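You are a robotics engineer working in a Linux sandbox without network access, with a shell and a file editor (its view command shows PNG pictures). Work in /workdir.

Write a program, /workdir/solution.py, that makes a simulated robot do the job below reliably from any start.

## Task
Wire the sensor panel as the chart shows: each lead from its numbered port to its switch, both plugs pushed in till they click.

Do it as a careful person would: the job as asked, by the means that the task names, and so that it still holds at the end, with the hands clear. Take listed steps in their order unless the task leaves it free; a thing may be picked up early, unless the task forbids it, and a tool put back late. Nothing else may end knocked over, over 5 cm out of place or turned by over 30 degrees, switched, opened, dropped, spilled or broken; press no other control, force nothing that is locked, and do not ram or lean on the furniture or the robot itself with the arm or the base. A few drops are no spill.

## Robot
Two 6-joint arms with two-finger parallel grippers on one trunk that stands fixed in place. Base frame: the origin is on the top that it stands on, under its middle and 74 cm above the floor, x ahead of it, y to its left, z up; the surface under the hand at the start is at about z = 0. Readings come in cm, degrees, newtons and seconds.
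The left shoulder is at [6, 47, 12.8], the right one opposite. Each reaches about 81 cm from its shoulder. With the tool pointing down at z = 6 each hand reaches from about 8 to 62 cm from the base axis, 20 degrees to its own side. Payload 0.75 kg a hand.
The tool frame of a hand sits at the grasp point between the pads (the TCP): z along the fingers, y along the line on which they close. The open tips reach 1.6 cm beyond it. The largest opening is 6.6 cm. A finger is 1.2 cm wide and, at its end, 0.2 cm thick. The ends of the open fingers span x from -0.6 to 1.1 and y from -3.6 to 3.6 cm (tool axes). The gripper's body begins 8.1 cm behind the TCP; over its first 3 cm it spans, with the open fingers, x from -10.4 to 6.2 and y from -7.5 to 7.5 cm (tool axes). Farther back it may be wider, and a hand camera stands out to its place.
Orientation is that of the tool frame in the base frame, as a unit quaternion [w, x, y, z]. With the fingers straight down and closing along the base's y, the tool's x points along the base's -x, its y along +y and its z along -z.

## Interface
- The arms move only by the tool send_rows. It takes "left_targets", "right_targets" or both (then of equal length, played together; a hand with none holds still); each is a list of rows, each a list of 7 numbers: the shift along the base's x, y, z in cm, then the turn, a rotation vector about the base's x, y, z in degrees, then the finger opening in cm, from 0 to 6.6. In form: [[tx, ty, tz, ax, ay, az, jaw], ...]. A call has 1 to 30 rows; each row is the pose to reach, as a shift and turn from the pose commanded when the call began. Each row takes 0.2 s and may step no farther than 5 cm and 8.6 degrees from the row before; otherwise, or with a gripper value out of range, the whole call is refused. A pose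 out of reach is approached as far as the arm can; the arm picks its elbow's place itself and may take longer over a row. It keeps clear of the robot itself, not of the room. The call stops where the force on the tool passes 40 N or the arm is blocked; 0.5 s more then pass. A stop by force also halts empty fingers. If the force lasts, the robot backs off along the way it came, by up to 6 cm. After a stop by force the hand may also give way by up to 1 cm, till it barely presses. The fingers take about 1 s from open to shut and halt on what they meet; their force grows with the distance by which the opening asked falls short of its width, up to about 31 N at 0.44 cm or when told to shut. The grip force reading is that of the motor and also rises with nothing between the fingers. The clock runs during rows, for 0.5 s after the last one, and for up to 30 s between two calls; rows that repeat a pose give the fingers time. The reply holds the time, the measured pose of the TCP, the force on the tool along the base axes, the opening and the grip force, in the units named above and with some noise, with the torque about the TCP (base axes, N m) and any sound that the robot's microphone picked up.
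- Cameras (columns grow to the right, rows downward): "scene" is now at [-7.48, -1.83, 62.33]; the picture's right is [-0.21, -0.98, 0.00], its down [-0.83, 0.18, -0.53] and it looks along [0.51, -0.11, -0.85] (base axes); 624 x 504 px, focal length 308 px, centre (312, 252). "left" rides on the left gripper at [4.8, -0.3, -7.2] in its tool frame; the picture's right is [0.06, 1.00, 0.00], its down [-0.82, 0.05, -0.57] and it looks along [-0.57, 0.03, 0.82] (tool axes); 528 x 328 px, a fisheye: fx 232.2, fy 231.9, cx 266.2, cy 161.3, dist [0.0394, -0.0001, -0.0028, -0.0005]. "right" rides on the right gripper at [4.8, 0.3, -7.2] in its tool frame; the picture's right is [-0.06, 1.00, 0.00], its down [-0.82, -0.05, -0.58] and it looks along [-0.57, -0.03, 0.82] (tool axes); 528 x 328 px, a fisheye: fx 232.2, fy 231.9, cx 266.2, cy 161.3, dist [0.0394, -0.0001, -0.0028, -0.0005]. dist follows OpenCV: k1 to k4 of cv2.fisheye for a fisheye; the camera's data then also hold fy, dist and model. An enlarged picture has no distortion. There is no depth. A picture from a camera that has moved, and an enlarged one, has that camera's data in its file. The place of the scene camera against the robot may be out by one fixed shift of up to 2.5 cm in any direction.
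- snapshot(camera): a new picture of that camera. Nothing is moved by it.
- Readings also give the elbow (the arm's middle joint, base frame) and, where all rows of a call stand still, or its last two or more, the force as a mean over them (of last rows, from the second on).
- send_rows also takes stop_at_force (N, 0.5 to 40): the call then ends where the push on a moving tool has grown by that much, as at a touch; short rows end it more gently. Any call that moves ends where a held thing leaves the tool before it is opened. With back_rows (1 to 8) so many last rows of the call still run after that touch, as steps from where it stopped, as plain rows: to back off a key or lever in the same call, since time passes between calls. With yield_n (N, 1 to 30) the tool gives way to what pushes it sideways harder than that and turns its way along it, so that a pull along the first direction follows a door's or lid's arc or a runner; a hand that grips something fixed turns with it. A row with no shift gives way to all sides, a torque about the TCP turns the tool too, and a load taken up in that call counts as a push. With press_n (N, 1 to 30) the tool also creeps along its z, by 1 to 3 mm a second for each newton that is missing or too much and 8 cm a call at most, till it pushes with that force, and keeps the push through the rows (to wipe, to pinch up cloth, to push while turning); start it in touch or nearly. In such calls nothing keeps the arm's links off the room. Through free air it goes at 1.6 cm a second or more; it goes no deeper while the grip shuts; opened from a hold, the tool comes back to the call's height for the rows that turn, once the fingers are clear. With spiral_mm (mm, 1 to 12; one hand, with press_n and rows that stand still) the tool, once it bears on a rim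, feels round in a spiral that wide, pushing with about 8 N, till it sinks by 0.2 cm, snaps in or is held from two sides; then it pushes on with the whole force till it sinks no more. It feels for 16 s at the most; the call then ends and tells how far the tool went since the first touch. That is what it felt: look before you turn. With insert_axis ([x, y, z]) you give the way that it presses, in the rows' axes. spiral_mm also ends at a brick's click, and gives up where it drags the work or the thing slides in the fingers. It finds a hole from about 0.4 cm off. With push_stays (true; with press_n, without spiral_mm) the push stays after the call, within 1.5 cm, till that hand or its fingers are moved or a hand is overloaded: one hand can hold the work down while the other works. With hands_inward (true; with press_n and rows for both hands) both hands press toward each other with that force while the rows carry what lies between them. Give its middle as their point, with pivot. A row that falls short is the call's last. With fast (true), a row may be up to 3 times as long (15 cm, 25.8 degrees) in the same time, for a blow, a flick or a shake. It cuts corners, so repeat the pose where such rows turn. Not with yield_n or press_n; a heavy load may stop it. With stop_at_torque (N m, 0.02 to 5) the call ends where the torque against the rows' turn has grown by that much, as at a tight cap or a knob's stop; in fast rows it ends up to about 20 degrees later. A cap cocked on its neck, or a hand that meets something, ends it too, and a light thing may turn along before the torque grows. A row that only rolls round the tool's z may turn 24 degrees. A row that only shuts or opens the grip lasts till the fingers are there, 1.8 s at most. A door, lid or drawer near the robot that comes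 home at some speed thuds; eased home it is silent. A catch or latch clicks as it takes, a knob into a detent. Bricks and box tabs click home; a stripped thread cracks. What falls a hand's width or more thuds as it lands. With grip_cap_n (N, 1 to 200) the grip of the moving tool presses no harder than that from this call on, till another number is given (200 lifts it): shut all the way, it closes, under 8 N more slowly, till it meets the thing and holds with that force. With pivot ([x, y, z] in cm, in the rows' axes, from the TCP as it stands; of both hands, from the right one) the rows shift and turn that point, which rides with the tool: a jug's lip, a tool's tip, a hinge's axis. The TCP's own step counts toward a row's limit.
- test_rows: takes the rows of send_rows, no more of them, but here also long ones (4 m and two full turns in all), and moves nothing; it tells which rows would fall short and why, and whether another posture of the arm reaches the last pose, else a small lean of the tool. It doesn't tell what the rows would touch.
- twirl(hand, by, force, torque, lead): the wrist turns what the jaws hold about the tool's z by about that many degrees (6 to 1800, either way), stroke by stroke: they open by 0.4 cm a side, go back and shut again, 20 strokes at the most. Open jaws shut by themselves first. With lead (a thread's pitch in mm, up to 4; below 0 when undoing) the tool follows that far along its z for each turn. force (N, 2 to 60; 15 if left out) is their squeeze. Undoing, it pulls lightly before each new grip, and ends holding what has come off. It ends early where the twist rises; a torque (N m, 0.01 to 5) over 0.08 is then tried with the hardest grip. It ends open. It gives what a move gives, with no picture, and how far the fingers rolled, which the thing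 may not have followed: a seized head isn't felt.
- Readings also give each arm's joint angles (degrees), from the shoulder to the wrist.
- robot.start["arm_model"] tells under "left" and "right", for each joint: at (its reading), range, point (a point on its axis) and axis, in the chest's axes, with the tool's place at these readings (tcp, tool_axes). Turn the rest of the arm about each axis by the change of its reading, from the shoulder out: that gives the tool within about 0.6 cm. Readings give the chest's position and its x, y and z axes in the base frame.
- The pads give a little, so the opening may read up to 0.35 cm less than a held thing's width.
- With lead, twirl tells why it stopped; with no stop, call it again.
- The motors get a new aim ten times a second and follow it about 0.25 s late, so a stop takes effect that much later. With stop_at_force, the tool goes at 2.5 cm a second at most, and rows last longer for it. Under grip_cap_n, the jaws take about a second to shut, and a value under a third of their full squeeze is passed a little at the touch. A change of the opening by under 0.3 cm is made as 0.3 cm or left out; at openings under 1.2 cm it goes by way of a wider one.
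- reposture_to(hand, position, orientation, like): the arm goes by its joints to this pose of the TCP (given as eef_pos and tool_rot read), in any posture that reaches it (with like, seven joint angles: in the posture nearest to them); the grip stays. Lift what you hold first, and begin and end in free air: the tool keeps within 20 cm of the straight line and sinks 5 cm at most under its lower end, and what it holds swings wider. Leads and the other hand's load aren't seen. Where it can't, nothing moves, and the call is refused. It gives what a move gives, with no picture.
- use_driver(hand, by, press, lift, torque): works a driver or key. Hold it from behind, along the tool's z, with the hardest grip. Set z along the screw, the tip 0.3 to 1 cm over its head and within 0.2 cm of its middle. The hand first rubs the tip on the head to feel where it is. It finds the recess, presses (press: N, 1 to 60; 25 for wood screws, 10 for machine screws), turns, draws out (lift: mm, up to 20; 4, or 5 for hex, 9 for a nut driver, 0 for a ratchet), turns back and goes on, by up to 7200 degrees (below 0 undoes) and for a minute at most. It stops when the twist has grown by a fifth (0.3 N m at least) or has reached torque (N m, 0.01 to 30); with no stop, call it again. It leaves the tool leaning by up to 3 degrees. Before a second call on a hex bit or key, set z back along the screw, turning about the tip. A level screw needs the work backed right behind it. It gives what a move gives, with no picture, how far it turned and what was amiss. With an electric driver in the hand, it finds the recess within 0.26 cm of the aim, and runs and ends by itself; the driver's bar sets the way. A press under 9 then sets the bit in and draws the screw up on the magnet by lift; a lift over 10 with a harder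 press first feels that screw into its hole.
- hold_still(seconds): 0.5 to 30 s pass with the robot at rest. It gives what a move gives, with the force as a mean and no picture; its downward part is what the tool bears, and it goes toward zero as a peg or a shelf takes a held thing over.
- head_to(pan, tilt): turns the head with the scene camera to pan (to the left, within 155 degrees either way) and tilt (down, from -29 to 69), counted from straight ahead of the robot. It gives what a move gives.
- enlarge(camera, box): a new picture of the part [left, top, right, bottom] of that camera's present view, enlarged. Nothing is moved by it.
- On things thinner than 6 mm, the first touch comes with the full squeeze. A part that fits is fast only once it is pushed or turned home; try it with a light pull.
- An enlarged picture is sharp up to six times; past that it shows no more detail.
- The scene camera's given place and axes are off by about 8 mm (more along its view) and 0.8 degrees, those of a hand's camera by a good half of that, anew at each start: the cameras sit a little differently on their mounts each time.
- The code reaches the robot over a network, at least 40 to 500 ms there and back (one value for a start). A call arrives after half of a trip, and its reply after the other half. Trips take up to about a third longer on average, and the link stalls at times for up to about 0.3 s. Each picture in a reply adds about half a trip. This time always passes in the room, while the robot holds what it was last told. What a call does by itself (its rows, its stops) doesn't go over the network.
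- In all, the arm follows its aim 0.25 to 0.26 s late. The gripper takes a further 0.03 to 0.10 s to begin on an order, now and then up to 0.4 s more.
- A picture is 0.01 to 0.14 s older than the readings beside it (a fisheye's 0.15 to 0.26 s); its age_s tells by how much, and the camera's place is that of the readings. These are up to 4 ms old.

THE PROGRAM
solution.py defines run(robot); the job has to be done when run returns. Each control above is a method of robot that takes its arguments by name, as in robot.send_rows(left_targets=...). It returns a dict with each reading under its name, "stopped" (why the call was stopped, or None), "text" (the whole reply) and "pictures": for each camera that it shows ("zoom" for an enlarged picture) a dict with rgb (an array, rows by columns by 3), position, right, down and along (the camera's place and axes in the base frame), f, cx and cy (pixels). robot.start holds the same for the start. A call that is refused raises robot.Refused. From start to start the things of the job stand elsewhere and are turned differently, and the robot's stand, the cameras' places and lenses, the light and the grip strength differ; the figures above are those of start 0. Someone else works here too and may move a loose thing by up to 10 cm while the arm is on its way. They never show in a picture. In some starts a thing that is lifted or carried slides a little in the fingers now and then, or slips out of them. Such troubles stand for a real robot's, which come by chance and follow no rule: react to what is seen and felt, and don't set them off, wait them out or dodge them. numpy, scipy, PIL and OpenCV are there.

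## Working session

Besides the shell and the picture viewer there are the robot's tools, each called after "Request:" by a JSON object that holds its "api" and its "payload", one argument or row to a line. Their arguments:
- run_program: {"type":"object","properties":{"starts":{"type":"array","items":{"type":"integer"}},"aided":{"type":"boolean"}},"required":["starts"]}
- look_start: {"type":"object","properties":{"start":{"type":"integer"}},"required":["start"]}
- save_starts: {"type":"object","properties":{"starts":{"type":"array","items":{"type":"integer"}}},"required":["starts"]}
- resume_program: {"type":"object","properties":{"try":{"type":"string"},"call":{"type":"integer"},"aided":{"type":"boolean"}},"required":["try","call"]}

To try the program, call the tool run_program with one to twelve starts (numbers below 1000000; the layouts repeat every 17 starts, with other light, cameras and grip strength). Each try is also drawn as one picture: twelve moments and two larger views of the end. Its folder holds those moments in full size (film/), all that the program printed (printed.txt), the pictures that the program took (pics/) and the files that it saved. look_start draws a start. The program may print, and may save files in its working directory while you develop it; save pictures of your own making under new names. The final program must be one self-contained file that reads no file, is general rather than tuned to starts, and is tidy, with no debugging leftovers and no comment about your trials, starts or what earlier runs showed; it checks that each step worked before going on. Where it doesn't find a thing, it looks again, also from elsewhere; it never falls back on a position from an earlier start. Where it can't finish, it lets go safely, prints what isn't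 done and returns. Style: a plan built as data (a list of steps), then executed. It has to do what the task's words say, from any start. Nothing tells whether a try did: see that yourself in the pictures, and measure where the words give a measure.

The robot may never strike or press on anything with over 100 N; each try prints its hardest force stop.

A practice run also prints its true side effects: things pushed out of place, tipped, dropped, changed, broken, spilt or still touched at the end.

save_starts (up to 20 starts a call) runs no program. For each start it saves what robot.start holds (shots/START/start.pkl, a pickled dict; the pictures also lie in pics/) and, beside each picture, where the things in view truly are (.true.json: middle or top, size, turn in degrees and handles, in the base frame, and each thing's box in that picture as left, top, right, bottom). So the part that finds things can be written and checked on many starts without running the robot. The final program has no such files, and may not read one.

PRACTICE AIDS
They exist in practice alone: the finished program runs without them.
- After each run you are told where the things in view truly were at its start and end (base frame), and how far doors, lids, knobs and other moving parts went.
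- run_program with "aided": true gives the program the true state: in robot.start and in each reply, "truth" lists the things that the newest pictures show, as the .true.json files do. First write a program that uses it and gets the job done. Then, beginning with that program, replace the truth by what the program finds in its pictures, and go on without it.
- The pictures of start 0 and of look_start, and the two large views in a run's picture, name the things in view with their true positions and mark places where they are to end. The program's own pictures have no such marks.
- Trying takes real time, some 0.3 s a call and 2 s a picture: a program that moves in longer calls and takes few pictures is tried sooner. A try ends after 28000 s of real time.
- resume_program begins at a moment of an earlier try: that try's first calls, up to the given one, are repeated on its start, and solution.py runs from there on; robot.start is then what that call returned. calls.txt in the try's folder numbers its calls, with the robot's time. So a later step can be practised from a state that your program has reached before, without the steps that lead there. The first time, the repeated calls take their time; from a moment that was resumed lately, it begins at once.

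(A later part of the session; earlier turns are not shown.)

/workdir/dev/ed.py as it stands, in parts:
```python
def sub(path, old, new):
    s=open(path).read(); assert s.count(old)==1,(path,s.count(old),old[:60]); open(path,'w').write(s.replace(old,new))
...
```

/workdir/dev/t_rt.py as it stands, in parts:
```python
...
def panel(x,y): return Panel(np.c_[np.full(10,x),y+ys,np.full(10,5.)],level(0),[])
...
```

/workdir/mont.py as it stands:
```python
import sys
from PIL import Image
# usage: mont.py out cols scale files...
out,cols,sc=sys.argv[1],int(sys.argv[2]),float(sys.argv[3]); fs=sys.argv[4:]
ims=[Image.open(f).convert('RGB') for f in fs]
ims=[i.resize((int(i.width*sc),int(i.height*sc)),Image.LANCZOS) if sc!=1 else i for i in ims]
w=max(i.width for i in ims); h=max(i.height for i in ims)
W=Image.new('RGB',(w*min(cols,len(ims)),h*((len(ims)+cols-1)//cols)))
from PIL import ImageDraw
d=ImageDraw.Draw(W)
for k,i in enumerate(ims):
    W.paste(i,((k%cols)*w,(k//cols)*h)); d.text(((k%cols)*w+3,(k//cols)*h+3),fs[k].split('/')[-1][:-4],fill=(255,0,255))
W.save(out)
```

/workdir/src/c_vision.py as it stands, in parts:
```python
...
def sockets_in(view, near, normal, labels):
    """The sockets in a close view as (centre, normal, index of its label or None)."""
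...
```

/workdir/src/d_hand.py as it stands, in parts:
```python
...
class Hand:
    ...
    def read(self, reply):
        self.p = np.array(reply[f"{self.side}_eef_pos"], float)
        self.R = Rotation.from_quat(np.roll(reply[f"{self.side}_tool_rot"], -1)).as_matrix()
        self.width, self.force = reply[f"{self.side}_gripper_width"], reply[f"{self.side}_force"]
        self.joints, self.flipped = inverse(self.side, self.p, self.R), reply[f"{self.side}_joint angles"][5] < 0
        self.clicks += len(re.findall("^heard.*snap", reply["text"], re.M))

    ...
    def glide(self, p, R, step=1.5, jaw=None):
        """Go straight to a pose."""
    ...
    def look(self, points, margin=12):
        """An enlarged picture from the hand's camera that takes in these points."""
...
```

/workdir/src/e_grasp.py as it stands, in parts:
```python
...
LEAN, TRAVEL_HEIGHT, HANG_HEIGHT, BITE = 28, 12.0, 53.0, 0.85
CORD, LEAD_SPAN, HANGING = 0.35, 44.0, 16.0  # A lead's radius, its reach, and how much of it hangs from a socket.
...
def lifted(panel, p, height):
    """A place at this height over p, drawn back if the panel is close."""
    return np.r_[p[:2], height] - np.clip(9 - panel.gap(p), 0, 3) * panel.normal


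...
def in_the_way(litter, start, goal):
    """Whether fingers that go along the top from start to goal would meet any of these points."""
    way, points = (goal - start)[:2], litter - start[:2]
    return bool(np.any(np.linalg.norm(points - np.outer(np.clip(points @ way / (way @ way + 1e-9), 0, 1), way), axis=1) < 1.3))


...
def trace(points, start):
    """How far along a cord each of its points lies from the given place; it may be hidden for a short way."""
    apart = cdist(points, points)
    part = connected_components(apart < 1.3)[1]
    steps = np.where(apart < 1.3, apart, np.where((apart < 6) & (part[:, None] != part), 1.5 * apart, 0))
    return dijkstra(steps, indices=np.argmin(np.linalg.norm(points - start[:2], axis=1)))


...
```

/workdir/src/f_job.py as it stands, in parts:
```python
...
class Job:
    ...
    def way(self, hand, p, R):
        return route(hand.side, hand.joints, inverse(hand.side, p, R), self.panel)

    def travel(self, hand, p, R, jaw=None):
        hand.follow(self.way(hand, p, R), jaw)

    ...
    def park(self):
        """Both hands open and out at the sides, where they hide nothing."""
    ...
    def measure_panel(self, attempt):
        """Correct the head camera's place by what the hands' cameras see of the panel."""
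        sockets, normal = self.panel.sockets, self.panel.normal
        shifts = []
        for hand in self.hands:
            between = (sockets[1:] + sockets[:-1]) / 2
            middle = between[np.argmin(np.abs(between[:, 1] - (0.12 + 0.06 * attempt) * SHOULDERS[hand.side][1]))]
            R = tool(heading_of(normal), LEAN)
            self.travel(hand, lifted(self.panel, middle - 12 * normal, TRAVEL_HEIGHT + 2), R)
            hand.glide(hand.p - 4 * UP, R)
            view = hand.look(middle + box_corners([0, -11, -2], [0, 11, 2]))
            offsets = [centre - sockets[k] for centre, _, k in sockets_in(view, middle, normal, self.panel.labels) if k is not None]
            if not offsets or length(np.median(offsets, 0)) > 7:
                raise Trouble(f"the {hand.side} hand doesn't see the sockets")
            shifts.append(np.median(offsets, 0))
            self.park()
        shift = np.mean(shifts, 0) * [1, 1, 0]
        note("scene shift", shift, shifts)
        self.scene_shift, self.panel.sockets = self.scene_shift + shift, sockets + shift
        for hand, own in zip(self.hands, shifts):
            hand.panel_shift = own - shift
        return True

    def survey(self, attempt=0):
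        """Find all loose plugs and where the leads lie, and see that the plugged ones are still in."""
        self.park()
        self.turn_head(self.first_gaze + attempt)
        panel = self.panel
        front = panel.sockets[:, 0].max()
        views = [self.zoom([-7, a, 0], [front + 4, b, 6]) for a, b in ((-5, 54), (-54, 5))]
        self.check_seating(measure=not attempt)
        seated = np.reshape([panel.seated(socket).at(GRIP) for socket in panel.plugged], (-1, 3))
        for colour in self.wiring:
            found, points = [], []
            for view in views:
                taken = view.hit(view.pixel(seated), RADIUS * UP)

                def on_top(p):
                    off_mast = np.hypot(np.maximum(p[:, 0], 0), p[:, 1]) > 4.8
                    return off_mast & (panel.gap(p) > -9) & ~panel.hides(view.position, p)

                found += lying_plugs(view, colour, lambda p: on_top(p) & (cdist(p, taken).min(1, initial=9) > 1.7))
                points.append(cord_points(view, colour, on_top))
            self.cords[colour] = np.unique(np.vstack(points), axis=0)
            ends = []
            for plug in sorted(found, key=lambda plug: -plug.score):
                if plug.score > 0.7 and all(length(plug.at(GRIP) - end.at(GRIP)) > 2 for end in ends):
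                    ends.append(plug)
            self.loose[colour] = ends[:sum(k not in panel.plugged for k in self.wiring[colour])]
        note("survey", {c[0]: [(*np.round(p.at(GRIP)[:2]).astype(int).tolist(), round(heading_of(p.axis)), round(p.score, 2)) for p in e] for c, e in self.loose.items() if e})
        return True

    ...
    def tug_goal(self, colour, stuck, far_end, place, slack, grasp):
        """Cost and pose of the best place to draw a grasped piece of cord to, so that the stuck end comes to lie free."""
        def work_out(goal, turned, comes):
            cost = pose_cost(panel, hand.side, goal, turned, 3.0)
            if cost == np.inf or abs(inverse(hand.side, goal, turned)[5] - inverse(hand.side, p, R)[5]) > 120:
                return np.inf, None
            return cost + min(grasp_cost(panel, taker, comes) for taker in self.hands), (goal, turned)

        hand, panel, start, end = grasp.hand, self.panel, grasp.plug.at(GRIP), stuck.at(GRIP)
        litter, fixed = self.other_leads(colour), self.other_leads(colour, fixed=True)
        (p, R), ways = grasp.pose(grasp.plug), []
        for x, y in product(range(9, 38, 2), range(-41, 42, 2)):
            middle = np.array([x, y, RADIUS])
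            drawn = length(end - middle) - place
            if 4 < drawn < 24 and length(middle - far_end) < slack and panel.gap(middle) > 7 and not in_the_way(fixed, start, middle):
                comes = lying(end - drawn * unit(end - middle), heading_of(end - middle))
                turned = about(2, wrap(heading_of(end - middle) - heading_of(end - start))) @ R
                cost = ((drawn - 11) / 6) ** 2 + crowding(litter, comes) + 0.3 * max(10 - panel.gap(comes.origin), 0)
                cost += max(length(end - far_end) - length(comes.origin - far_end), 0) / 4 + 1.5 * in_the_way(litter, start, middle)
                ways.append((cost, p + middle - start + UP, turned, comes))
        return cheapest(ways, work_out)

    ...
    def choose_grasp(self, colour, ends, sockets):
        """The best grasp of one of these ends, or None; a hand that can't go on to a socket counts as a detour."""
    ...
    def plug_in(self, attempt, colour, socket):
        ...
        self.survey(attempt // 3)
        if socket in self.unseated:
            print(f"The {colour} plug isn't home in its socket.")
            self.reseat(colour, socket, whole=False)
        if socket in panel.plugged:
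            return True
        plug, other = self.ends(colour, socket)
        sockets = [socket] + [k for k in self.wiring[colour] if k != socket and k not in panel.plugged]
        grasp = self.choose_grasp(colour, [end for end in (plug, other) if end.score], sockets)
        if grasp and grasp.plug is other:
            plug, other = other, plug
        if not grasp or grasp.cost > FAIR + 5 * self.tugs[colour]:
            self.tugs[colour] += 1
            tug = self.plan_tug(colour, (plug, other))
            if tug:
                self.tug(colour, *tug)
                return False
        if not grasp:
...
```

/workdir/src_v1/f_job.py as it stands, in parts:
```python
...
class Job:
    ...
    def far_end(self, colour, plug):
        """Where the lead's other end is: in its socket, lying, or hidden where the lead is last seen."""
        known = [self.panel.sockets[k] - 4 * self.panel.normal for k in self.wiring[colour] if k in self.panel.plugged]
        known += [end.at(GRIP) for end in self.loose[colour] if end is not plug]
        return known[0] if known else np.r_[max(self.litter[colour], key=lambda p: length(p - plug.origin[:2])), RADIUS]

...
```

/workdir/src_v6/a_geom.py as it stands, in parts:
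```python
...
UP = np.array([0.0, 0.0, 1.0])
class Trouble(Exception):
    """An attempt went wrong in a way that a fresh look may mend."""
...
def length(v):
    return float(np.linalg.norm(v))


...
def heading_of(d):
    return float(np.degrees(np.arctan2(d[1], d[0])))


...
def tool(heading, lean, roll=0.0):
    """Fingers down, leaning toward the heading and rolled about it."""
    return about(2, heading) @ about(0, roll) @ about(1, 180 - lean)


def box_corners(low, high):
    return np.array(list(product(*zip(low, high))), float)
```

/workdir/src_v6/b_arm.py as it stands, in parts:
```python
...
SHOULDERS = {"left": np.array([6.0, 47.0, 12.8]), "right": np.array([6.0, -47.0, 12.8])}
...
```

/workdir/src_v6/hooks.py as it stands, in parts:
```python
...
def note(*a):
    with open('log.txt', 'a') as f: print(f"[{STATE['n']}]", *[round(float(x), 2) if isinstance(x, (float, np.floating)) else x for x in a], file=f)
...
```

```bash
cd /workdir && cat src/d_hand.py; cat build.py sm.sh lg.sh dev/offline.py dev/ed.py
```

```text
# ---------------------------------------------------------------- one hand

BAND = np.array([0.5, 1.8, 1.1, 0.5, 0.6, 0.5])  # How far each joint's aim can move before friction lets it follow.
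STIFFNESS = np.array([1.1, 2.5, 4.1, 0.45, 1.25, 0.18])  # N m for each degree that a joint lags.
MOST_SAG = np.array([2, 3, 3, 6, 4, 6])


class Hand:
    """An arm with soft joints: each rests at its aim, less its sag and the slack of its friction."""

    def __init__(self, robot, side):
        self.robot, self.side, self.clicks = robot, side, 0
        self.read(robot.start)
        self.aim, self.jaw = self.joints, min(self.width, WIDE)
        self.sag, self.slack, self.way = np.zeros(6), np.zeros(6), np.ones(6)
        self.lens = robot.start["pictures"][side]
        view = View(self.lens)
        self.mount, self.camera_axes = (view.position - self.p) @ self.R, self.R.T @ view.axes
        self.gains = view.gains()
        self.camera_shift = np.zeros(3)
        self.panel_shift = np.zeros(3)

    def read(self, reply):
        self.p = np.array(reply[f"{self.side}_eef_pos"], float)
        self.R = Rotation.from_quat(np.roll(reply[f"{self.side}_tool_rot"], -1)).as_matrix()
        self.width, self.force = reply[f"{self.side}_gripper_width"], reply[f"{self.side}_force"]
        self.joints, self.flipped = inverse(self.side, self.p, self.R), reply[f"{self.side}_joint angles"][5] < 0
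        self.clicks += len(re.findall("^heard.*snap", reply["text"], re.M))

    def targets(self, aims):
        """Joint aims as the argument of a call; the turn is counted on past half a circle."""
        origin, turned = forward(self.side, self.aim)
        rows, spin = [], np.zeros(3)
        for q in aims:
            p, R = forward(self.side, q)
            short = turn_vector(R @ turned.T)
            spin = short if short @ spin > -90 ** 2 else short - 360 * unit(short)
            rows.append(np.r_[p - origin, spin, self.jaw].tolist())
        return {f"{self.side}_targets": rows}

    def can_follow(self, path):
        aims = [q + self.sag for q in path[::-(len(path) // 30 + 1)][::-1]]
        return "fall short" not in self.robot.test_rows(**self.targets(aims))["text"]

    def play(self, aims, jaw=None):
        """Send joint aims as rows; a stop is raised as Trouble."""
        self.jaw = self.jaw if jaw is None else jaw
        rows = []
        for last, q in zip([self.aim, *aims], aims):
            (a, Ra), (b, Rb) = forward(self.side, last), forward(self.side, q)
            parts = int(max(length(b - a) / 4.2, length(turn_vector(Rb @ Ra.T)) / 7.5)) + 1
            rows += list(np.linspace(last, q, parts + 1)[1:])
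        while rows:
            count = 30 if all(length(row[3:6]) < 170 for row in self.targets(rows[:30])[f"{self.side}_targets"]) else 22
            part, rows = rows[:count], rows[count:]
            reply = self.robot.send_rows(**self.targets(part))
            for q in part:
                self.slack, self.aim = np.clip(self.slack + q - self.aim, -BAND / 2, BAND / 2), q
            self.read(reply)
            if reply["stopped"] or "out of reach" in reply["text"]:
                self.aim, self.slack = self.joints, np.zeros(6)
                raise Trouble(reply["stopped"] or f"the {self.side} arm fell short")

    def set_jaw(self, jaw):
        self.play([self.aim], jaw)

    def learn_sag(self, share=1.0):
        self.sag = np.clip(self.sag + share * (self.aim - self.slack - self.joints - self.sag), -MOST_SAG, MOST_SAG)

    def follow(self, path, jaw=None):
        """Go along joint rows through free air."""
        self.play([q + self.sag for q in path + path[-1:]], jaw)
        self.learn_sag()

    def sweep(self, path):
        """Go along joint rows with a gentle start and stop, so that what hangs from the hand swings little."""
        path = np.array([self.joints, *path])
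        places = (1 - np.cos(np.linspace(0, np.pi, 30)[1:])) / 2 * (len(path) - 1)
        self.follow(list(np.transpose([np.interp(places, range(len(path)), joint) for joint in path.T])))

    def glide(self, p, R, step=1.5, jaw=None):
        """Go straight to a pose."""
        count = int(length(p - self.p) / step) + 1
        spin = turn_vector(R @ self.R.T)
        path = [inverse(self.side, self.p + t * (p - self.p), turn(t * spin) @ self.R) for t in np.arange(1, count + 1) / count]
        if np.abs(np.diff([self.joints] + path, axis=0)).max() > 60 or min(q[4] for q in path) < min(5, self.joints[4] - 1):
            raise Trouble("the wrist would have to turn over")
        going = path[-1] - self.joints
        slack = np.where(np.abs(going) > 0.15, np.sign(going) * BAND / 2, self.slack)
        self.play([q + self.sag + slack for q in path + path[-1:]], jaw)

    def prepare(self, p, R, direction):
        """Have each joint settle from the side on which it will go on along this direction."""
        self.way = np.where(inverse(self.side, p + 0.3 * direction, R) > inverse(self.side, p, R), 1, -1)

    def place(self, p, R, jaw=None, share=0.5):
        """Come to rest exactly at a pose in free air, each joint from its prepared side."""
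        goal = inverse(self.side, p, R)
        aim = goal + self.sag + self.way * BAND / 2
        behind = aim - self.way * (BAND + 0.4) * ((goal - self.joints) * self.way < 0.3 + BAND / 2 - self.way * self.slack)
        count = int(np.abs(behind - self.aim).max() / 2.5) + 1
        self.play([*np.linspace(self.aim, behind, count + 1)[1:], *(behind + t * (aim - behind) for t in (0, 0.45, 0.8, 1, 1))], jaw)
        self.learn_sag(share)
        note("   place", self.p - p, turn_vector(self.R @ R.T), "sag", self.sag)

    def unflip(self, p, R):
        """Go to a pose high in free air, and bring a wrist that has bent over backward round again."""
        orientation, like = np.roll(Rotation.from_matrix(R).as_quat(), 1), np.insert(inverse(self.side, p, R), 2, 0)
        self.read(self.robot.reposture_to(hand=self.side, position=p.tolist(), orientation=orientation.tolist(), like=like.tolist()))
        self.aim, self.sag, self.slack = self.joints, np.zeros(6), np.zeros(6)

    def relax(self):
        """Take the push out of the arm."""
        self.play(list(np.linspace(self.aim, self.joints + self.sag, 5)[1:]))

    def look(self, points, margin=12):
        """An enlarged picture from the hand's camera that takes in these points."""
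        local = ((np.reshape(points, (-1, 3)) - self.p) @ self.R - self.mount - self.camera_shift) @ self.camera_axes
        angle = np.arccos(unit(local)[:, 2])
        radius = angle * np.polyval([*self.lens["dist"][::-1], 1], angle ** 2)
        uv = unit(local[:, :2]) * radius[:, None] * self.lens["f"] + [self.lens["cx"], self.lens["cy"]]
        size = np.array(self.lens["rgb"].shape[1::-1])
        half = np.clip(np.ptp(uv, axis=0).max() / 2 + margin, 45, size.min() / 2 - 4)
        middle = np.clip((uv.min(0) + uv.max(0)) / 2, half, size - half)
        reply = self.robot.enlarge(camera=self.side, box=[int(b) for b in np.r_[middle - half, middle + half]])
        return View(reply["pictures"]["zoom"], self.R @ self.camera_shift, self.gains)

    def find_fingers(self):
        """The shift of the camera that the open fingers show, and how well they fit their picture."""
        view = self.look(self.p + box_corners([-0.6, -3.3, -0.4], [0.8, 3.3, 1.6]) @ self.R.T, 25)
        shift, score = fit_fingers(view, self.p, self.R, self.width)
        note("calibrate", self.side, shift, score)
        return self.camera_shift + shift, score

    def touch_down(self, p, R):
        """Go to a pose just over the top, then on down till the fingertips rest on it, even as they shut."""
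        def sink(depth):
            self.play([inverse(self.side, p - depth * UP, R) + self.sag + self.slack] * 2)
            note("   touch", depth, self.p[2] - p[2] + depth, self.force[2])
            return self.p[2] - p[2] + depth, self.force[2]

        self.glide(p, R, 0.5)
        least_lag, least_force = self.p[2] - p[2], self.force[2]
        for depth in np.arange(0.2, 2.1, 0.2):
            lag, force = sink(depth)
            if lag > min(least_lag + 0.45, 0.8) or force > 22 or (lag > least_lag + 0.15 and force > min(least_force + 4, 11)):
                break
            least_lag, least_force = min(lag, least_lag), min(force, least_force)
        if force > 15:
            sink(depth - 0.2)
        elif abs(R[2, 1]) > 0.1:
            lift = max(self.width - 1.5, 0) / 2 * abs(R[2, 1])
            self.set_jaw(1.5)
            sink(depth + lift)

    def in_hand(self, plug):
        return Plug((plug.origin - self.p) @ self.R, plug.axis @ self.R, plug.score)

    def in_room(self, held):
        return Plug(self.p + self.R @ held.origin, self.R @ held.axis, held.score)
import glob,sys,re,py_compile,ast
src='\n\n'.join(open(f).read().rstrip('\n')+'\n' for f in sorted(glob.glob('/workdir/src/[a-z]_*.py')))
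if 'final' in sys.argv:
    src=''.join(l for l in src.splitlines(True) if not l.lstrip().startswith('note('))
    src=src.replace('except Trouble as trouble:\n                break','except Trouble:\n                break')
else:
    for f in sys.argv[1:]: src+='\n'+open(f).read()
    src+=open('/workdir/src/hooks.py').read()
open('/workdir/solution.py','w').write(src); py_compile.compile('/workdir/solution.py',doraise=True)
#!/bin/bash
# one-line summaries: sm.sh RUNPREFIX
for d in /workdir/runs/$1*; do echo "--- $(basename $d) picks $(grep -c '\] pick' $d/log.txt) tugs $(grep -c '\] tug' $d/log.txt) lays $(grep -c '\] lay' $d/log.txt) $(grep -o 'end t.*' $d/log.txt)"
grep -E '!!|heard: [^s]|Traceback|seat .*\{[0-9]' $d/log.txt | cut -c1-${w:-150}; done
#!/bin/bash
# compact log: lg.sh RUN [from] [to] ; full=1 for all
f=$(ls -d /workdir/runs/$1*)/log.txt
if [ -n "$full" ]; then pat='joints allow a turn about the tool.s z of: [^h]*$'; else pat='joints allow a turn about the tool.s z of: [^h]*$|   place|hold |  down|False$|  held|  ring|likeness|heard: snap|   seen|calibrate'; fi
awk -F'[][]' -v a=${2:-0} -v b=${3:-99999} '$2>=a && $2<=b' $f | grep -Ev "$pat" | cut -c1-${w:-170}
exec(open('/workdir/src/all.py').read())
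import pics,pickle,re,glob
class FakeRobot:
    class Refused(Exception): pass
    def __init__(s): s.start=pickle.load(open(sorted(glob.glob('/workdir/shots/*/start.pkl'))[0],'rb'))
def offline(run, n, plugged, gaze=0):
    """Job after the survey whose zooms are the first two after call n."""
    log=open(pics.folder(run)+'/log.txt').read()
    m=re.search(r"wiring (\{.*\}) \[(.*)\] (\S+)",log); wiring=eval(m[1]); first=np.array(m[2].split(),float); normal=level(float(m[3]))
    shift=np.array(re.search(r"scene shift \[(.*?)\]",log)[1].split(),float)
    job=Job(FakeRobot()); job.wiring=wiring
    ys=np.array([0,8,16.5,19.9,23.3,30.1,33.5,42,49.5,57])
    job.panel=Panel(first+shift-np.outer(ys,across(normal)[0]),normal,None); job.panel.plugged=dict(plugged)
    T=pics.table(run); ks=[k for k in sorted(T) if k>n][:2]
    views=[View(pics.picture(run,k),shift) for k in ks]
    job.park=lambda:None; job.turn_head=lambda g:None; job.first_gaze=0; job.zoom=lambda a,b:views.pop(0); job.can_reach=lambda g:True; job.check_seating=lambda measure:None
    job.survey(1)
    return job
BGR=dict(orange=(0,128,255),yellow=(0,200,200),green=(0,160,0),blue=(255,80,0),purple=(200,0,160))
def topmap(job,marks=()):
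    im=np.full((330,620,3),255,np.uint8); P=lambda p:(int(310-6*p[1]),int(320-6*p[0]))
    for g in range(-50,51,10):
        cv2.line(im,P((0,g)),P((50,g)),(225,)*3); cv2.line(im,P((g,-50)),P((g,50)),(225,)*3)
    for c,pts in job.cords.items():
        for p in pts: cv2.circle(im,P(p),1,BGR[c],-1)
    for s in job.panel.sockets: cv2.circle(im,P(s),3,(0,0,0),1)
    for m in marks: cv2.drawMarker(im,P(m),(0,0,0),cv2.MARKER_TILTED_CROSS,8)
    return im
from PIL import Image
def first_pic(r,s):
    run=pics.folder(r); j=json.load(open(f'{run}/pics/000_{s}.json')); j['rgb']=np.array(Image.open(f'{run}/pics/000_{s}.png').convert('RGB')); return j
def true_panel(r):
    log=open(pics.folder(r)+'/log.txt').read(); T=pics.table(r); g=View(first_pic(r,'scene')).gains()
    m=re.search(r"\[(\d+)\] wiring (\{.*\}) \[(.*)\] (\S+)",log); n=int(m[1]); f0=np.array(m[3].split(),float)
    vs=[View(pics.picture(r,k),0,g) for k in (n-2,n-1)]
    found,normal=find_sockets(vs,f0+[0,-25,2]); shift=np.array(re.search(r"scene shift \[(.*?)\]",log)[1].split(),float)
    return Panel(np.array([c for c,_ in found])+shift,normal,None),shift,g
def sub(path, old, new):
    s=open(path).read(); assert s.count(old)==1,(path,s.count(old),old[:60]); open(path,'w').write(s.replace(old,new))
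def between(path, a, b, new):
    s=open(path).read(); i=s.index(a); j=s.index(b,i) if b else len(s); open(path,'w').write(s[:i]+new+s[j:])
V,A,H,G,J=('/workdir/src/'+n for n in ('c_vision.py','b_arm.py','d_hand.py','e_grasp.py','f_job.py'))
```

```bash
cd /workdir && cp -r src src_v7 && ./lg.sh 046_start91 | head -60; ./sm.sh 046_start93; cat pics.py
```

```text
[15] == read_panel 0
[20] wiring {'orange': (1, 2), 'yellow': (0, 4), 'green': (7, 3), 'blue': (8, 6), 'purple': (9, 5)} [39.98 32.54  5.  ] -0.08
[20] == measure_panel 0
[23]    socket [-0.79  7.97  0.61] 3 0.98
[23]    socket [-0.76  4.66  0.62] 4 0.98
[23]    socket [-0.87 -1.99  0.72] 5 0.98
[23]    socket [-0.78 -5.35  0.69] 6 0.97
[28]    socket [-0.42 -1.89  0.33] 7 0.7
[28] !! the right hand doesn't see the sockets
[32] == measure_panel 1
[35]    socket [-0.81  7.99  0.59] 3 0.98
[35]    socket [-0.79  4.67  0.6 ] 4 0.98
[35]    socket [-0.9  -1.99  0.69] 5 0.98
[35]    socket [-0.82 -5.34  0.67] 6 0.99
[39]    socket [ 0.08 -9.37  0.6 ] 0 0.25
[39]    socket [-0.33 -1.94  0.32] 7 0.65
[39] !! the right hand doesn't see the sockets
[43] == measure_panel 2
[46]    socket [-0.66  6.37  0.5 ] 2 0.98
[46]    socket [-0.77  3.01  0.57] 3 0.98
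[46]    socket [-0.83 -0.31  0.62] 4 0.97
[51]    socket [-0.15 -8.83  0.7 ] 9 0.67
[51]    socket [-0.41 -1.49  0.35] 8 0.73
[51] !! the right hand doesn't see the sockets
[55] == measure_panel 3
[58]    socket [-0.7   3.05  0.61] 2 0.98
[58]    socket [-0.87 -0.29  0.7 ] 3 0.98
[58]    socket [-0.9  -3.62  0.73] 4 0.97
[62]    socket [-0.16 -8.73  0.72] 1 0.12
[62]    socket [-0.38 -1.41  0.36] 8 0.73
[62]    socket [-0.78  5.93  0.07] 1 0.29
[62] !! the right hand doesn't see the sockets
[66] == measure_panel 4
[69]    socket [-0.77  3.07  0.59] 2 0.98
[69]    socket [-0.92 -0.27  0.68] 3 0.98
[69]    socket [-0.94 -3.59  0.7 ] 4 0.98
[74]    socket [-0.47 -1.46  0.36] 9 0.68
[74]    socket [-0.5   5.94 -0.1 ] 1 0.26
[74] !! the right hand doesn't see the sockets
[78] == measure_panel 5
[81]    socket [-0.7   5.66  0.57] 1 0.99
[81]    socket [-0.84 -2.68  0.65] 2 0.99
[81]    socket [-0.92 -6.01  0.69] 3 0.99
[86]    socket [-0.43 -1.46  0.42] 9 0.68
[86]    socket [-0.65  5.9   0.05] 1 0.27
[86]    socket [14.09 -1.47 -2.15] 1 0.16
[86] !! the right hand doesn't see the sockets
[89] == measure_panel 6
[92]    socket [-0.67  5.66  0.58] 1 0.99
[92]    socket [-0.78 -2.69  0.65] 2 0.99
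[92]    socket [-0.99 -5.99  0.75] 3 0.98
[96]    socket [-0.45 -1.47  0.45] 9 0.69
[96]    socket [-0.59  5.9   0.04] 1 0.31
[96]    socket [13.99 -3.35 -1.96] 1 0.16
[96]    socket [14.01 -1.4  -2.09] 1 0.16
[96] !! the right hand doesn't see the sockets
[100] == measure_panel 7
[103]    socket [-0.53  5.6   0.57] 0 0.99
[103]    socket [-0.69 -2.25  0.63] 1 0.99
[107]    socket [-0.47 -1.48  0.4 ] 9 0.69
--- 046_start93 picks 16 tugs 5 lays 3 end t 1150.9
[66] !! stopped in row 5 (left hand): the held thing left the tool; the commanded pose is now the measured one
[84] !! the fingers didn't close on the purple plug alone
[381] !! another lead lies across the blue plug
[660] !! the yellow plug isn't where it was
[684]    ** ['heard: pop']
[686] !! stopped in row 6 (right hand): the force on the tool passed its limit at 40 N (the readings are from after the stop); the commanded pose is n
[689] !! stopped in row 3 (right hand): the force on the tool passed its limit at 52 N (the readings are from after the stop); the commanded pose is n
[694] !! stopped in row 3 (right hand): the force on the tool passed its limit at 46 N (the readings are from after the stop); the commanded pose is n
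[711] !! the yellow plug has moved
[761]    ** ['heard: thud, thud']
[769] !! no yellow plug is in view
[776] !! no yellow plug is in view
[781] !! no yellow plug is in view
[793] !! no yellow plug is in view
[798] !! no yellow plug is in view
[803] !! no yellow plug is in view
[810] !! no yellow plug is in view
[815] !! no yellow plug is in view
[820] !! no yellow plug is in view
[827] !! no yellow plug is in view
[832] !! no yellow plug is in view
[839] !! no yellow plug is in view
[844] !! no yellow plug is in view
[849] !! no yellow plug is in view
[856] !! no yellow plug is in view
[861] !! no yellow plug is in view
[866] !! no yellow plug is in view
[873] !! no yellow plug is in view
[878] !! no yellow plug is in view
[890] !! no yellow plug is in view
[895] !! no yellow plug is in view
[900] !! no yellow plug is in view
[907] !! no yellow plug is in view
[912] !! no yellow plug is in view
[917] !! no yellow plug is in view
[924] !! no yellow plug is in view
[929] !! no yellow plug is in view
[936] !! no yellow plug is in view
[941] !! no yellow plug is in view
[946] !! no yellow plug is in view
[953] !! no yellow plug is in view
[958] !! no yellow plug is in view
[963] !! no yellow plug is in view
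[970] !! no yellow plug is in view
[975] !! no yellow plug is in view
import sys,glob,subprocess,json
import numpy as np
from PIL import Image
def folder(r): return (glob.glob(f'/workdir/runs/{r}') or glob.glob(f'/workdir/runs/{r}*'))[0]
def table(r):
    run=folder(r); calls=[int(l.split()[0]) for l in open(run+'/calls.txt') if 'enlarge' in l]
    return dict(zip(calls,sorted(glob.glob(run+'/pics/*_zoom.png'),key=lambda f:int(f.split('/')[-1].split('_')[0]))))
def picture(r,n):
    f=table(r)[n]; j=json.load(open(f[:-4]+'.json')); j['rgb']=np.array(Image.open(f).convert('RGB')); return j
if __name__=='__main__':
    import os,shutil
    if os.path.exists('/workdir/v/a.png'): os.remove('/workdir/v/a.png')
    T=table(sys.argv[1]); fs=[]
    for n in sys.argv[4:]: shutil.copy(T[max(k for k in T if k<=int(n))],f'/workdir/v/{n}.png'); fs.append(f'/workdir/v/{n}.png')
    subprocess.run(['python3','/workdir/mont.py','/workdir/v/a.png',sys.argv[2],sys.argv[3]]+fs)
    for f in fs: os.remove(f)
```

```bash
cd /workdir && w=220 ./lg.sh 046_start93 560 800 | grep -v -E '  push|  socket|  touch' | head -120
```

```text
[563]   seat 1:-0.08(0.00) 2:-0.08(0.00) 3:-0.08(0.00) 5:-0.08(0.03) 6:-0.05(0.02) 7:-0.10(-0.01) 8:-0.03(-0.00) 9:-0.10(-0.03) set()
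[563] survey {'y': [(12, 17, 95, 1.0), (11, -29, -100, 0.99)]}
[564] pick yellow left -10 22 8 2.3 gap 27.7
[573]    shut 1.3 [ 0.03 -0.02  0.04]
[575] insert yellow 0 left 0
[620] == plug_in yellow 4 0
[627]   seat 0:-0.07(0.00) 1:-0.10(-0.01) 2:-0.07(0.01) 3:-0.09(-0.00) 5:-0.08(0.02) 6:-0.06(0.01) 7:-0.09(-0.00) 8:-0.02(0.01) 9:-0.10(-0.03) set()
[627] survey {'y': [(23, -2, -20, 0.83)]}
[633] tug yellow [13.09  2.91  0.7 ] 129 right 0 28 0 gap 26.2 to [13.1  14.88  2.64]
[638]    cord [-0.48 -0.38  0.  ] [-0.61 -0.49  0.  ]
[645]    shut 0.3 [0.3  0.19 0.45]
[649] == plug_in yellow 4 1
[656]   seat 0:-0.06(0.00) 1:-0.09(-0.00) 2:-0.07(0.01) 3:-0.09(-0.00) 5:-0.08(0.02) 6:-0.07(-0.00) 7:-0.09(-0.00) 8:-0.02(0.01) 9:-0.09(-0.02) set()
[656] survey {'y': [(8, -5, -82, 1.0)]}
[657] pick yellow left -32 28 -15 7.6 gap 30.9
[660] !! the yellow plug isn't where it was
[664] == plug_in yellow 4 2
[670]   seat 0:-0.06(0.01) 1:-0.09(-0.00) 2:-0.07(0.00) 3:-0.09(-0.01) 5:-0.08(0.02) 6:-0.06(0.01) 7:-0.09(0.00) 8:-0.02(0.01) 9:-0.09(-0.02) set()
[670] survey {'y': [(-2, -6, -138, 1.0)]}
[671] pick yellow right 20 -24 0 40.7 gap 41.5
[681]    shut 1.3 [-0.14 -0.27 -0.14]
[683] lay [16.96 -4.16  1.6 ] -60
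[684]    ** ['heard: pop']
[686]    ** ['stopped in row 6 (right hand): the force on the tool passed its limit at 40 N (the readings are from after the stop); the commanded pose is now the measured one']
[686] !! stopped in row 6 (right hand): the force on the tool passed its limit at 40 N (the readings are from after the stop); the commanded pose is now the measured one
[689]    ** ['stopped in row 3 (right hand): the force on the tool passed its limit at 52 N (the readings are from after the stop); the commanded pose is now the measured one']
[689] !! stopped in row 3 (right hand): the force on the tool passed its limit at 52 N (the readings are from after the stop); the commanded pose is now the measured one
[694]    ** ['stopped in row 3 (right hand): the force on the tool passed its limit at 46 N (the readings are from after the stop); the commanded pose is now the measured one']
[694] !! stopped in row 3 (right hand): the force on the tool passed its limit at 46 N (the readings are from after the stop); the commanded pose is now the measured one
[699] == plug_in yellow 4 3
[707] survey {'y': [(24, -32, 1, 0.99), (5, 6, -76, 0.83)]}
[708] pick yellow left -10 22 -8 5.1 gap 34.7
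[711] !! the yellow plug has moved
[715] == plug_in yellow 4 4
[720] survey {'y': [(24, -32, 1, 0.99), (5, 6, -77, 0.83)]}
[741] tug yellow [ 19.08 -31.52   0.7 ] 152 right 0 28 0 gap 19.9 to [ 11.14 -17.07   2.64]
[747]    cord [-0.86 -1.64  0.  ] [-0.88 -1.69  0.  ]
[757]    shut 0.25 [ 0.05  0.32 -0.05]
[761]    ** ['heard: thud, thud']
[763] == plug_in yellow 4 5
[769] survey {}
[769] !! no yellow plug is in view
[769] == plug_in yellow 4 6
[776] survey {}
[776] !! no yellow plug is in view
[776] == plug_in yellow 4 7
[781] survey {}
[781] !! no yellow plug is in view
[781] == survey 0
[788]   seat 1:-0.07(0.02) 2:-0.07(0.01) 3:-0.08(0.00) 5:-0.07(0.04) 6:-0.05(0.02) 7:-0.08(0.01) 8:-0.02(0.01) 9:-0.05(0.02) set()
[788] survey {}
[788] == plug_in yellow 0 0
[793]   seat 1:-0.07(0.02) 2:-0.07(0.01) 3:-0.08(0.01) 5:-0.07(0.04) 6:-0.05(0.02) 7:-0.08(0.01) 8:-0.03(0.00) 9:-0.06(0.01) set()
[793] survey {}
[793] !! no yellow plug is in view
[793] == plug_in yellow 0 1
[798]   seat 1:-0.07(0.02) 2:-0.06(0.01) 3:-0.08(0.00) 5:-0.07(0.04) 6:-0.06(0.01) 7:-0.09(0.00) 8:-0.02(0.01) 9:-0.05(0.02) set()
[798] survey {}
[798] !! no yellow plug is in view
[798] == plug_in yellow 0 2
```

```bash
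cd /workdir && python3 pics.py 046_start93 2 0.62 704 705 717 718 743 746 766 767; grep -n -E '^(7[0-6][0-9]) ' runs/046_start93/calls.txt | cut -c1-120 | head -70
```

```text
700:700 985.2 s head_to
701:701 985.3 s snapshot
702:702 985.5 s enlarge
703:703 985.8 s enlarge
704:704 986.0 s enlarge
705:705 986.4 s enlarge
706:706 986.8 s enlarge
707:707 987.2 s enlarge
708:708 988.0 s test_rows
709:709 993.0 s send_rows
710:710 994.5 s send_rows
711:711 994.6 s enlarge
712:712 996.3 s send_rows
713:713 996.5 s test_rows
714:714 998.7 s send_rows
715:715 1004.0 s send_rows
716:716 1004.1 s enlarge
717:717 1004.3 s enlarge
718:718 1004.5 s enlarge
719:719 1005.0 s enlarge
720:720 1005.4 s enlarge
721:721 1006.2 s test_rows
722:722 1007.1 s test_rows
723:723 1007.5 s test_rows
724:724 1007.8 s test_rows
725:725 1008.1 s test_rows
726:726 1008.4 s test_rows
727:727 1008.6 s test_rows
728:728 1008.9 s test_rows
729:729 1009.1 s test_rows
730:730 1009.5 s test_rows
731:731 1009.6 s test_rows
732:732 1009.9 s test_rows
733:733 1010.0 s test_rows
734:734 1010.2 s test_rows
735:735 1010.4 s test_rows
736:736 1010.6 s test_rows
737:737 1010.8 s test_rows
738:738 1011.0 s test_rows
739:739 1011.2 s test_rows
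740:740 1011.4 s test_rows
741:741 1011.5 s test_rows
742:742 1018.2 s send_rows
743:743 1019.1 s send_rows
744:744 1020.5 s send_rows
745:745 1020.6 s enlarge
746:746 1023.0 s send_rows
747:747 1023.1 s enlarge
748:748 1025.1 s send_rows
749:749 1026.3 s send_rows
750:750 1027.4 s send_rows
751:751 1028.4 s send_rows
752:752 1029.5 s send_rows
753:753 1030.5 s send_rows
754:754 1031.5 s send_rows
755:755 1032.6 s send_rows
756:756 1033.6 s send_rows
757:757 1034.8 s send_rows
758:758 1036.7 s send_rows
759:759 1039.7 s send_rows
760:760 1040.8 s send_rows
761:761 1042.6 s send_rows
762:762 1042.8 s test_rows
763:763 1045.0 s send_rows
764:764 1050.3 s send_rows
765:765 1050.4 s enlarge
766:766 1050.6 s enlarge
767:767 1050.8 s enlarge
768:768 1051.3 s enlarge
769:769 1051.8 s enlarge
```

View /workdir/v/a.png

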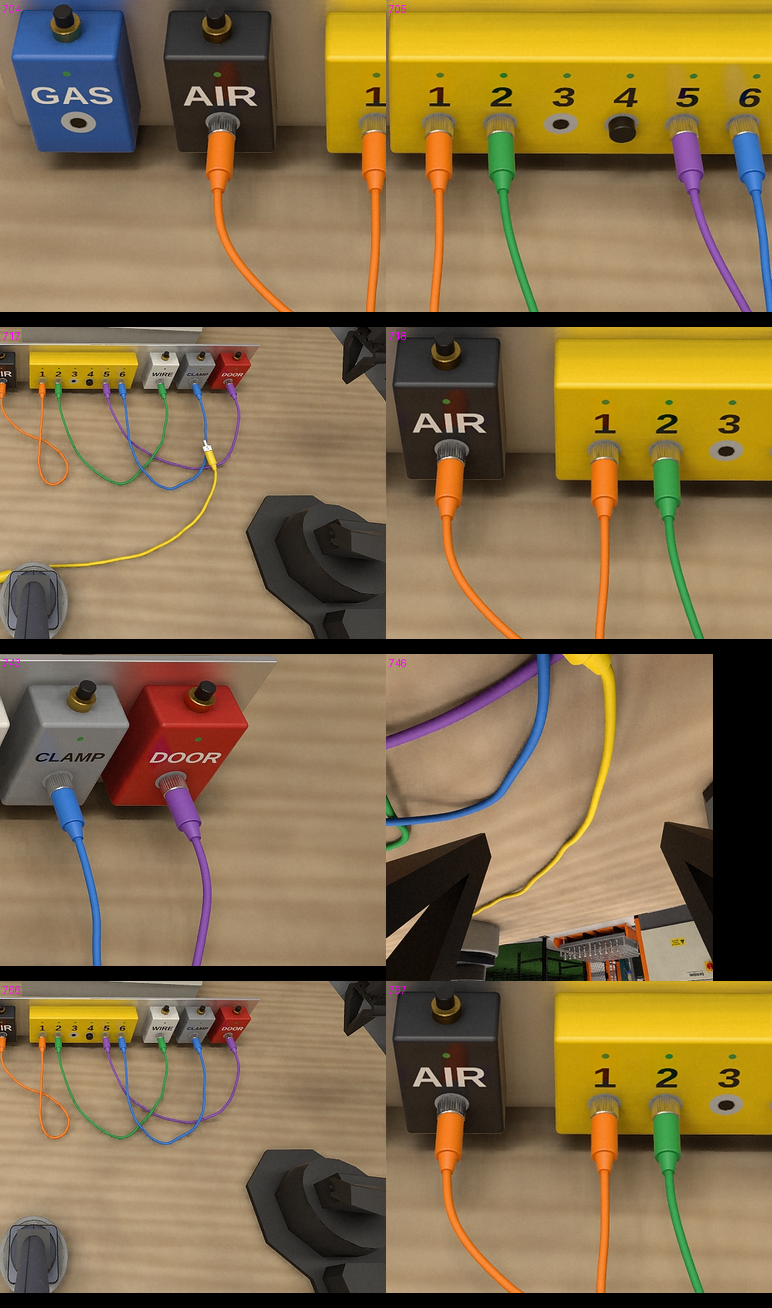

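```bash
cd /workdir && cat > /tmp/st.py <<'E'
import glob,re,numpy as np
rows=[]
for f in sorted(glob.glob('/workdir/runs/04[2346]_*/log.txt')):
    L=open(f).read().split('\n'); sv=None
    for i,l in enumerate(L):
        if '] survey {' in l: sv=eval(l[l.index('{'):])
        m=re.search(r'\[(\d+)\] pick (\w+) (\w+) (\S+) (\S+) (\S+) (\S+) gap (\S+)',l)
        if m and (float(m[7])>11 or float(m[8])>33):
            nxt=[x for x in L[i+1:i+200] if re.search(r'!!|\] insert|\] lay|== ',x)][:2]
            print(f.split('/')[-2],m[1],m[2],m[3],m[4],m[5],m[6],'cost',m[7],'gap',m[8],sv.get(m[2][0]),'|',' ; '.join(x[x.index(']')+2:][:44] for x in nxt))
E
python3 /tmp/st.py; cat dev/tugstat.py | head -40
```

```text
042_start51 159 orange right -10 22 0 cost 3.9 gap 37.1 [(1, -15, -112, 1.0)] | insert orange 2 right 0 ; == plug_in purple 9 0
042_start52 244 purple right 10 22 0 cost 16.9 gap 17.5 [(26, 0, -65, 0.93)] | lay [27.01 -6.43  1.63] -75 ; == plug_in purple 9 5
042_start54 438 yellow left 0 22 0 cost 0.4 gap 37.5 [(1, 25, 117, 0.99), (10, -20, -89, 0.99)] | insert yellow 0 left 0 ; == plug_in yellow 4 0
042_start56 116 green right 0 28 0 cost 0.0 gap 49.1 [(-5, -13, -175, 1.0)] | insert green 3 right 24 ; == plug_in purple 9 0
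042_start56 288 purple right 10 28 8 cost 1.2 gap 33.4 [(11, 2, 94, 1.0)] | !! the purple plug has moved ; == plug_in purple 5 6
042_start57 494 yellow left 10 22 0 cost 1.1 gap 34.8 [(4, 14, -92, 0.99)] | insert yellow 4 left 0 ; == survey 0
042_start58 503 yellow left 10 28 -8 cost 1.2 gap 36.2 [(9, -25, -87, 0.99), (3, 21, 100, 0.99)] | insert yellow 0 left 0 ; == plug_in yellow 4 0
042_start59 132 purple right 0 28 0 cost 0.2 gap 33.3 [(6, -10, 116, 0.98)] | insert purple 5 right 0 ; == plug_in green 7 0
042_start59 596 yellow left 0 28 0 cost 0.0 gap 46.4 [(-7, 26, 165, 1.0)] | insert yellow 4 left -8 ; == survey 0
042_start61 657 yellow left 0 28 0 cost 0.0 gap 34.9 [(9, -4, -158, 1.0)] | insert yellow 4 left 0 ; == survey 0
042_start62 312 orange right 0 28 0 cost 0.0 gap 36.3 [(8, -12, -140, 1.0)] | insert orange 2 right 8 ; == plug_in blue 8 0
043_start63 356 blue right 20 35 8 cost 10.7 gap 38.3 [(5, -4, 102, 1.0)] | !! the right arm fell short ; == plug_in blue 6 3
043_start63 405 blue right 10 28 0 cost 0.6 gap 33.4 [(10, 6, 112, 1.0)] | !! the blue plug isn't where it was ; == plug_in blue 6 5
043_start64 549 blue right 20 28 0 cost 5.4 gap 35.1 [(9, -1, 100, 1.0)] | lay [18.06 -1.07  1.68] 120 ; == plug_in blue 6 6
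043_start70 597 yellow right 0 28 0 cost 11.4 gap 22.3 [(17, 1, -32, 0.85)] | !! another lead lies across the yellow plug ; == plug_in yellow 4 5
043_start70 609 yellow left 0 28 0 cost 11.4 gap 22.3 [(17, 1, -33, 0.84)] | !! another lead lies across the yellow plug ; == plug_in yellow 4 6
043_start72 590 blue right -10 28 0 cost 11.4 gap 11.7 [(32, -9, 120, 0.9)] | !! another lead came up with the blue plug ; == plug_in blue 6 3
043_start72 622 blue right 0 28 0 cost 17.2 gap 12.7 [(31, -9, 109, 0.87)] | !! another lead came up with the blue plug ; == plug_in blue 6 4
043_start72 652 blue right 0 28 0 cost 23.2 gap 12.9 [(31, -9, 101, 0.88)] | !! another lead came up with the blue plug ; == plug_in blue 6 5
043_start72 682 blue right 0 28 0 cost 29.3 gap 12.9 [(31, -9, 106, 0.87)] | !! another lead came up with the blue plug ; == plug_in blue 6 6
043_start72 714 blue right 0 28 0 cost 34.8 gap 12.5 [(32, -10, 113, 0.85)] | !! another lead came up with the blue plug ; == plug_in blue 6 7
043_start72 744 blue right 0 28 0 cost 41.3 gap 12.4 [(32, -10, 113, 0.83)] | !! another lead came up with the blue plug ; == survey 0
043_start72 775 blue left 0 -24 0 cost 32.4 gap 12.5 [(32, -9, 99, 0.87)] | !! another lead came up with the blue plug ; == plug_in blue 6 1
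043_start72 805 blue right 0 22 0 cost 41.1 gap 11.7 [(32, -9, 112, 0.94)] | !! another lead came up with the blue plug ; == plug_in blue 6 2
043_start72 829 blue left 0 -24 0 cost 38.1 gap 12.9 [(31, -9, 98, 0.86)] | !! another lead came up with the blue plug ; == plug_in blue 6 3
043_start72 861 blue right 0 28 0 cost 46.8 gap 11.4 [(33, -8, 106, 0.96)] | insert blue 6 right 0 ; == survey 0
044_start77 817 orange left 10 28 0 cost 0.5 gap 33.1 [(0, 21, 106, 0.99)] | insert orange 1 left 0 ; == plug_in purple 9 0
044_start77 904 purple right 0 22 0 cost 0.4 gap 35.3 [(-2, -15, -147, 0.99)] | lay [ 12.48 -11.99   1.77] 135 ; == plug_in purple 9 2
044_start80 485 yellow left 10 22 0 cost 1.1 gap 36.9 [(7, 15, 112, 0.99), (18, -30, -73, 0.97)] | insert yellow 0 left 0 ; == plug_in yellow 4 0
044_start80 595 yellow left -10 28 -8 cost 1.2 gap 35.3 [(8, -4, -140, 0.99)] | !! the yellow plug is out of reach ; == plug_in yellow 4 2
044_start81 78 green right -20 22 -8 cost 3.7 gap 39.5 [(5, -12, -107, 0.99)] | insert green 7 right 0 ; == plug_in green 3 0
044_start85 435 yellow left -10 22 -8 cost 1.5 gap 49.7 [(7, -32, -76, 0.99), (-11, 10, 125, 0.72)] | !! the left arm fell short ; !! the left arm fell short
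046_start84 505 yellow left -10 35 -8 cost 3.6 gap 35.9 [(8, 2, -129, 1.0)] | insert yellow 4 left 0 ; == survey 0
046_start86 239 purple left -10 28 -15 cost 11.8 gap 6.5 [(44, -15, -79, 0.97), (38, 32, 88, 0.96)] | insert purple 5 left 0 ; == plug_in purple 9 3
046_start86 328 purple right 32 22 15 cost 21.8 gap 18.8 [(25, 4, -83, 0.96)] | insert purple 9 right 0 ; == plug_in purple 5 0
046_start88 315 green right 20 28 -8 cost 11.4 gap 15.3 [(24, -18, -116, 0.99), (36, 27, 84, 0.98)] | insert green 7 right 0 ; == plug_in green 3 0
046_start88 494 yellow left 0 22 15 cost 4.9 gap 34.1 [(4, 14, 85, 1.0), (0, -34, -89, 0.99)] | insert yellow 0 left 0 ; == plug_in yellow 4 0
046_start93 74 purple right 20 35 15 cost 11.1 gap 4.9 [(34, -26, -89, 0.99), (30, 21, 91, 0.95)] | !! the fingers didn't close on the purple pl ; == plug_in purple 9 2
046_start93 671 yellow right 20 -24 0 cost 40.7 gap 41.5 [(-2, -6, -138, 1.0)] | lay [16.96 -4.16  1.6 ] -60 ; !! stopped in row 6 (right hand): the force 
046_start93 708 yellow left -10 22 -8 cost 5.1 gap 34.7 [(24, -32, 1, 0.99), (5, 6, -76, 0.83)] | !! the yellow plug has moved ; == plug_in yellow 4 4
import glob,re,sys
for d in sorted(sum((glob.glob(f'runs/{p}*') for p in sys.argv[1:]),[])):
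    L=open(d+'/log.txt').read().split('\n'); cur=None
    for l in L:
        if '] tug ' in l: cur=[l.split('] tug ')[1].split(' to ')[0], l.split(']')[0][1:]]; t=[]
        elif '] pick ' in l: cur=None
        elif cur and ' touch ' in l: t.append('/'.join(l.split(' touch ')[1].split()))
        elif cur and (' shut ' in l or '!!' in l):
            print(d[5:], cur[1], re.sub(r'\[.*\] -?\d+ ','',cur[0]), '|', ' '.join(t[-3:]), '|', l.split(']',1)[1].strip()[:50]); cur=None
```

```bash
cd /workdir && cat > /tmp/e.py <<'E'
exec(open('dev/ed.py').read())
between(J,'''        sockets, normal = self.panel.sockets, self.panel.normal
        shifts = []''','''    def survey(''','''        sockets, normal, shifts = self.panel.sockets, self.panel.normal, {}
        ports = sockets[[port for port, _ in self.panel.labels]]
        for hand in self.hands:
            between = sorted((ports[1:] + ports[:-1]) / 2, key=lambda p: abs(p[1] - 0.12 * SHOULDERS[hand.side][1]))
            middle, R = between[attempt % len(between)], tool(heading_of(normal), LEAN)
            self.travel(hand, lifted(self.panel, middle - 12 * normal, TRAVEL_HEIGHT + 2), R)
            hand.glide(hand.p - 4 * UP, R)
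            view = hand.look(middle + box_corners([0, -11, -2], [0, 11, 2]))
            offsets = [centre - sockets[k] for centre, _, k in sockets_in(view, middle, normal, self.panel.labels) if k is not None]
            if offsets and length(np.median(offsets, 0)) < 7:
                shifts[hand] = np.median(offsets, 0)
            self.park()
        if len(shifts) < (2 if attempt < 4 else 1):
            raise Trouble("the hands don't see the hub's ports")
        shift = np.mean(list(shifts.values()), 0) * [1, 1, 0]
        note("scene shift", shift, list(shifts.values()))
        self.scene_shift, self.panel.sockets = self.scene_shift + shift, sockets + shift
        for hand, own in shifts.items():
            hand.panel_shift = own - shift
        return True

''')
sub(G,'''    """How far along a cord each of its points lies from the given place; it may be hidden for a short way."""
    apart = cdist(points, points)
    part = connected_components(apart < 1.3)[1]
    steps = np.where(apart < 1.3, apart, np.where((apart < 6) & (part[:, None] != part), 1.5 * apart, 0))
''','''    """How far along a cord each of its points lies from the given place; it may be hidden for a short way, or by the mast."""
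    apart, by_mast = cdist(points, points), np.linalg.norm(points, axis=1) < 8
    part = connected_components(apart < 1.3)[1]
    bridged = ((apart < 6) | (by_mast[:, None] & by_mast)) & (part[:, None] != part)
    steps = np.where(apart < 1.3, apart, 1.5 * apart * bridged)
''')
sub(J,'''                cost += max(length(end - far_end) - length(comes.origin - far_end), 0) / 4 + 1.5 * in_the_way(litter, start, middle)
                ways.append((cost, p + middle - start + UP, turned, comes))
''','''                bent = max(length(end - far_end) - length(comes.origin - far_end), 0)
                if bent < 4 or far_end[0] > 12:  # A bent lead springs straight, and could push its far end off the bench.
                    ways.append((cost + bent / 4 + 1.5 * in_the_way(litter, start, middle), p + middle - start + UP, turned, comes))
''')
sub(J,'''        grasp = self.choose_grasp(colour, [end for end in (plug, other) if end.score], sockets)
''','''        taut = len(sockets) == 1 and length(plug.origin - other.origin) > LEAD_SPAN + 10
        grasp = self.choose_grasp(colour, [end for end in (plug, other) if end.score and not taut], sockets)
''')
E
python3 /tmp/e.py && python3 build.py && cat /tmp/t1.py
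```

```text
exec(open('/workdir/dev/offline.py').read())
P={0:'yellow',1:'orange',2:'orange',3:'green',4:'yellow',5:'purple',6:'blue',7:'green',8:'blue',9:'purple'}
for run,n in (('044_start77',332),('044_start85',428),('044_start84',32)):
    job=offline(run,n,{})
    for s in P:
        job.panel.plugged={k:v for k,v in P.items() if k!=s}
        g=job.choose_grasp(P[s],[job.panel.seated(s)],[s])
        print(run,s,g and (g.hand.side,g.skew,g.lean,g.roll,round(g.cost,1),round(grasp_room(job.panel,*g.pose(g.plug),g.opening()),2)))
job=offline('044_start77',332,{k:P[k] for k in (3,5,6,7,8,9)})
ends=job.ends('orange',1)
for e in ends:
    g=job.choose_grasp('orange',[e],[1,2]); print(e.origin,g and (g.hand.side,g.skew,g.lean,g.roll,g.cost))
t=job.plan_tug('orange',ends); print(t and (t[0].plug.origin,t[0].hand.side,t[1][0]))
job=offline('044_start85',428,{k:P[k] for k in (1,2,3,5,6,7,8,9)})
ends=job.ends('yellow',0)
for e in ends:
    g=job.choose_grasp('yellow',[e],[0,4]); print(e.origin,g and (g.hand.side,g.skew,g.lean,g.roll,g.cost))
t=job.plan_tug('yellow',ends); print(t and (t[0].plug.origin,t[0].hand.side,t[1][0]))
```

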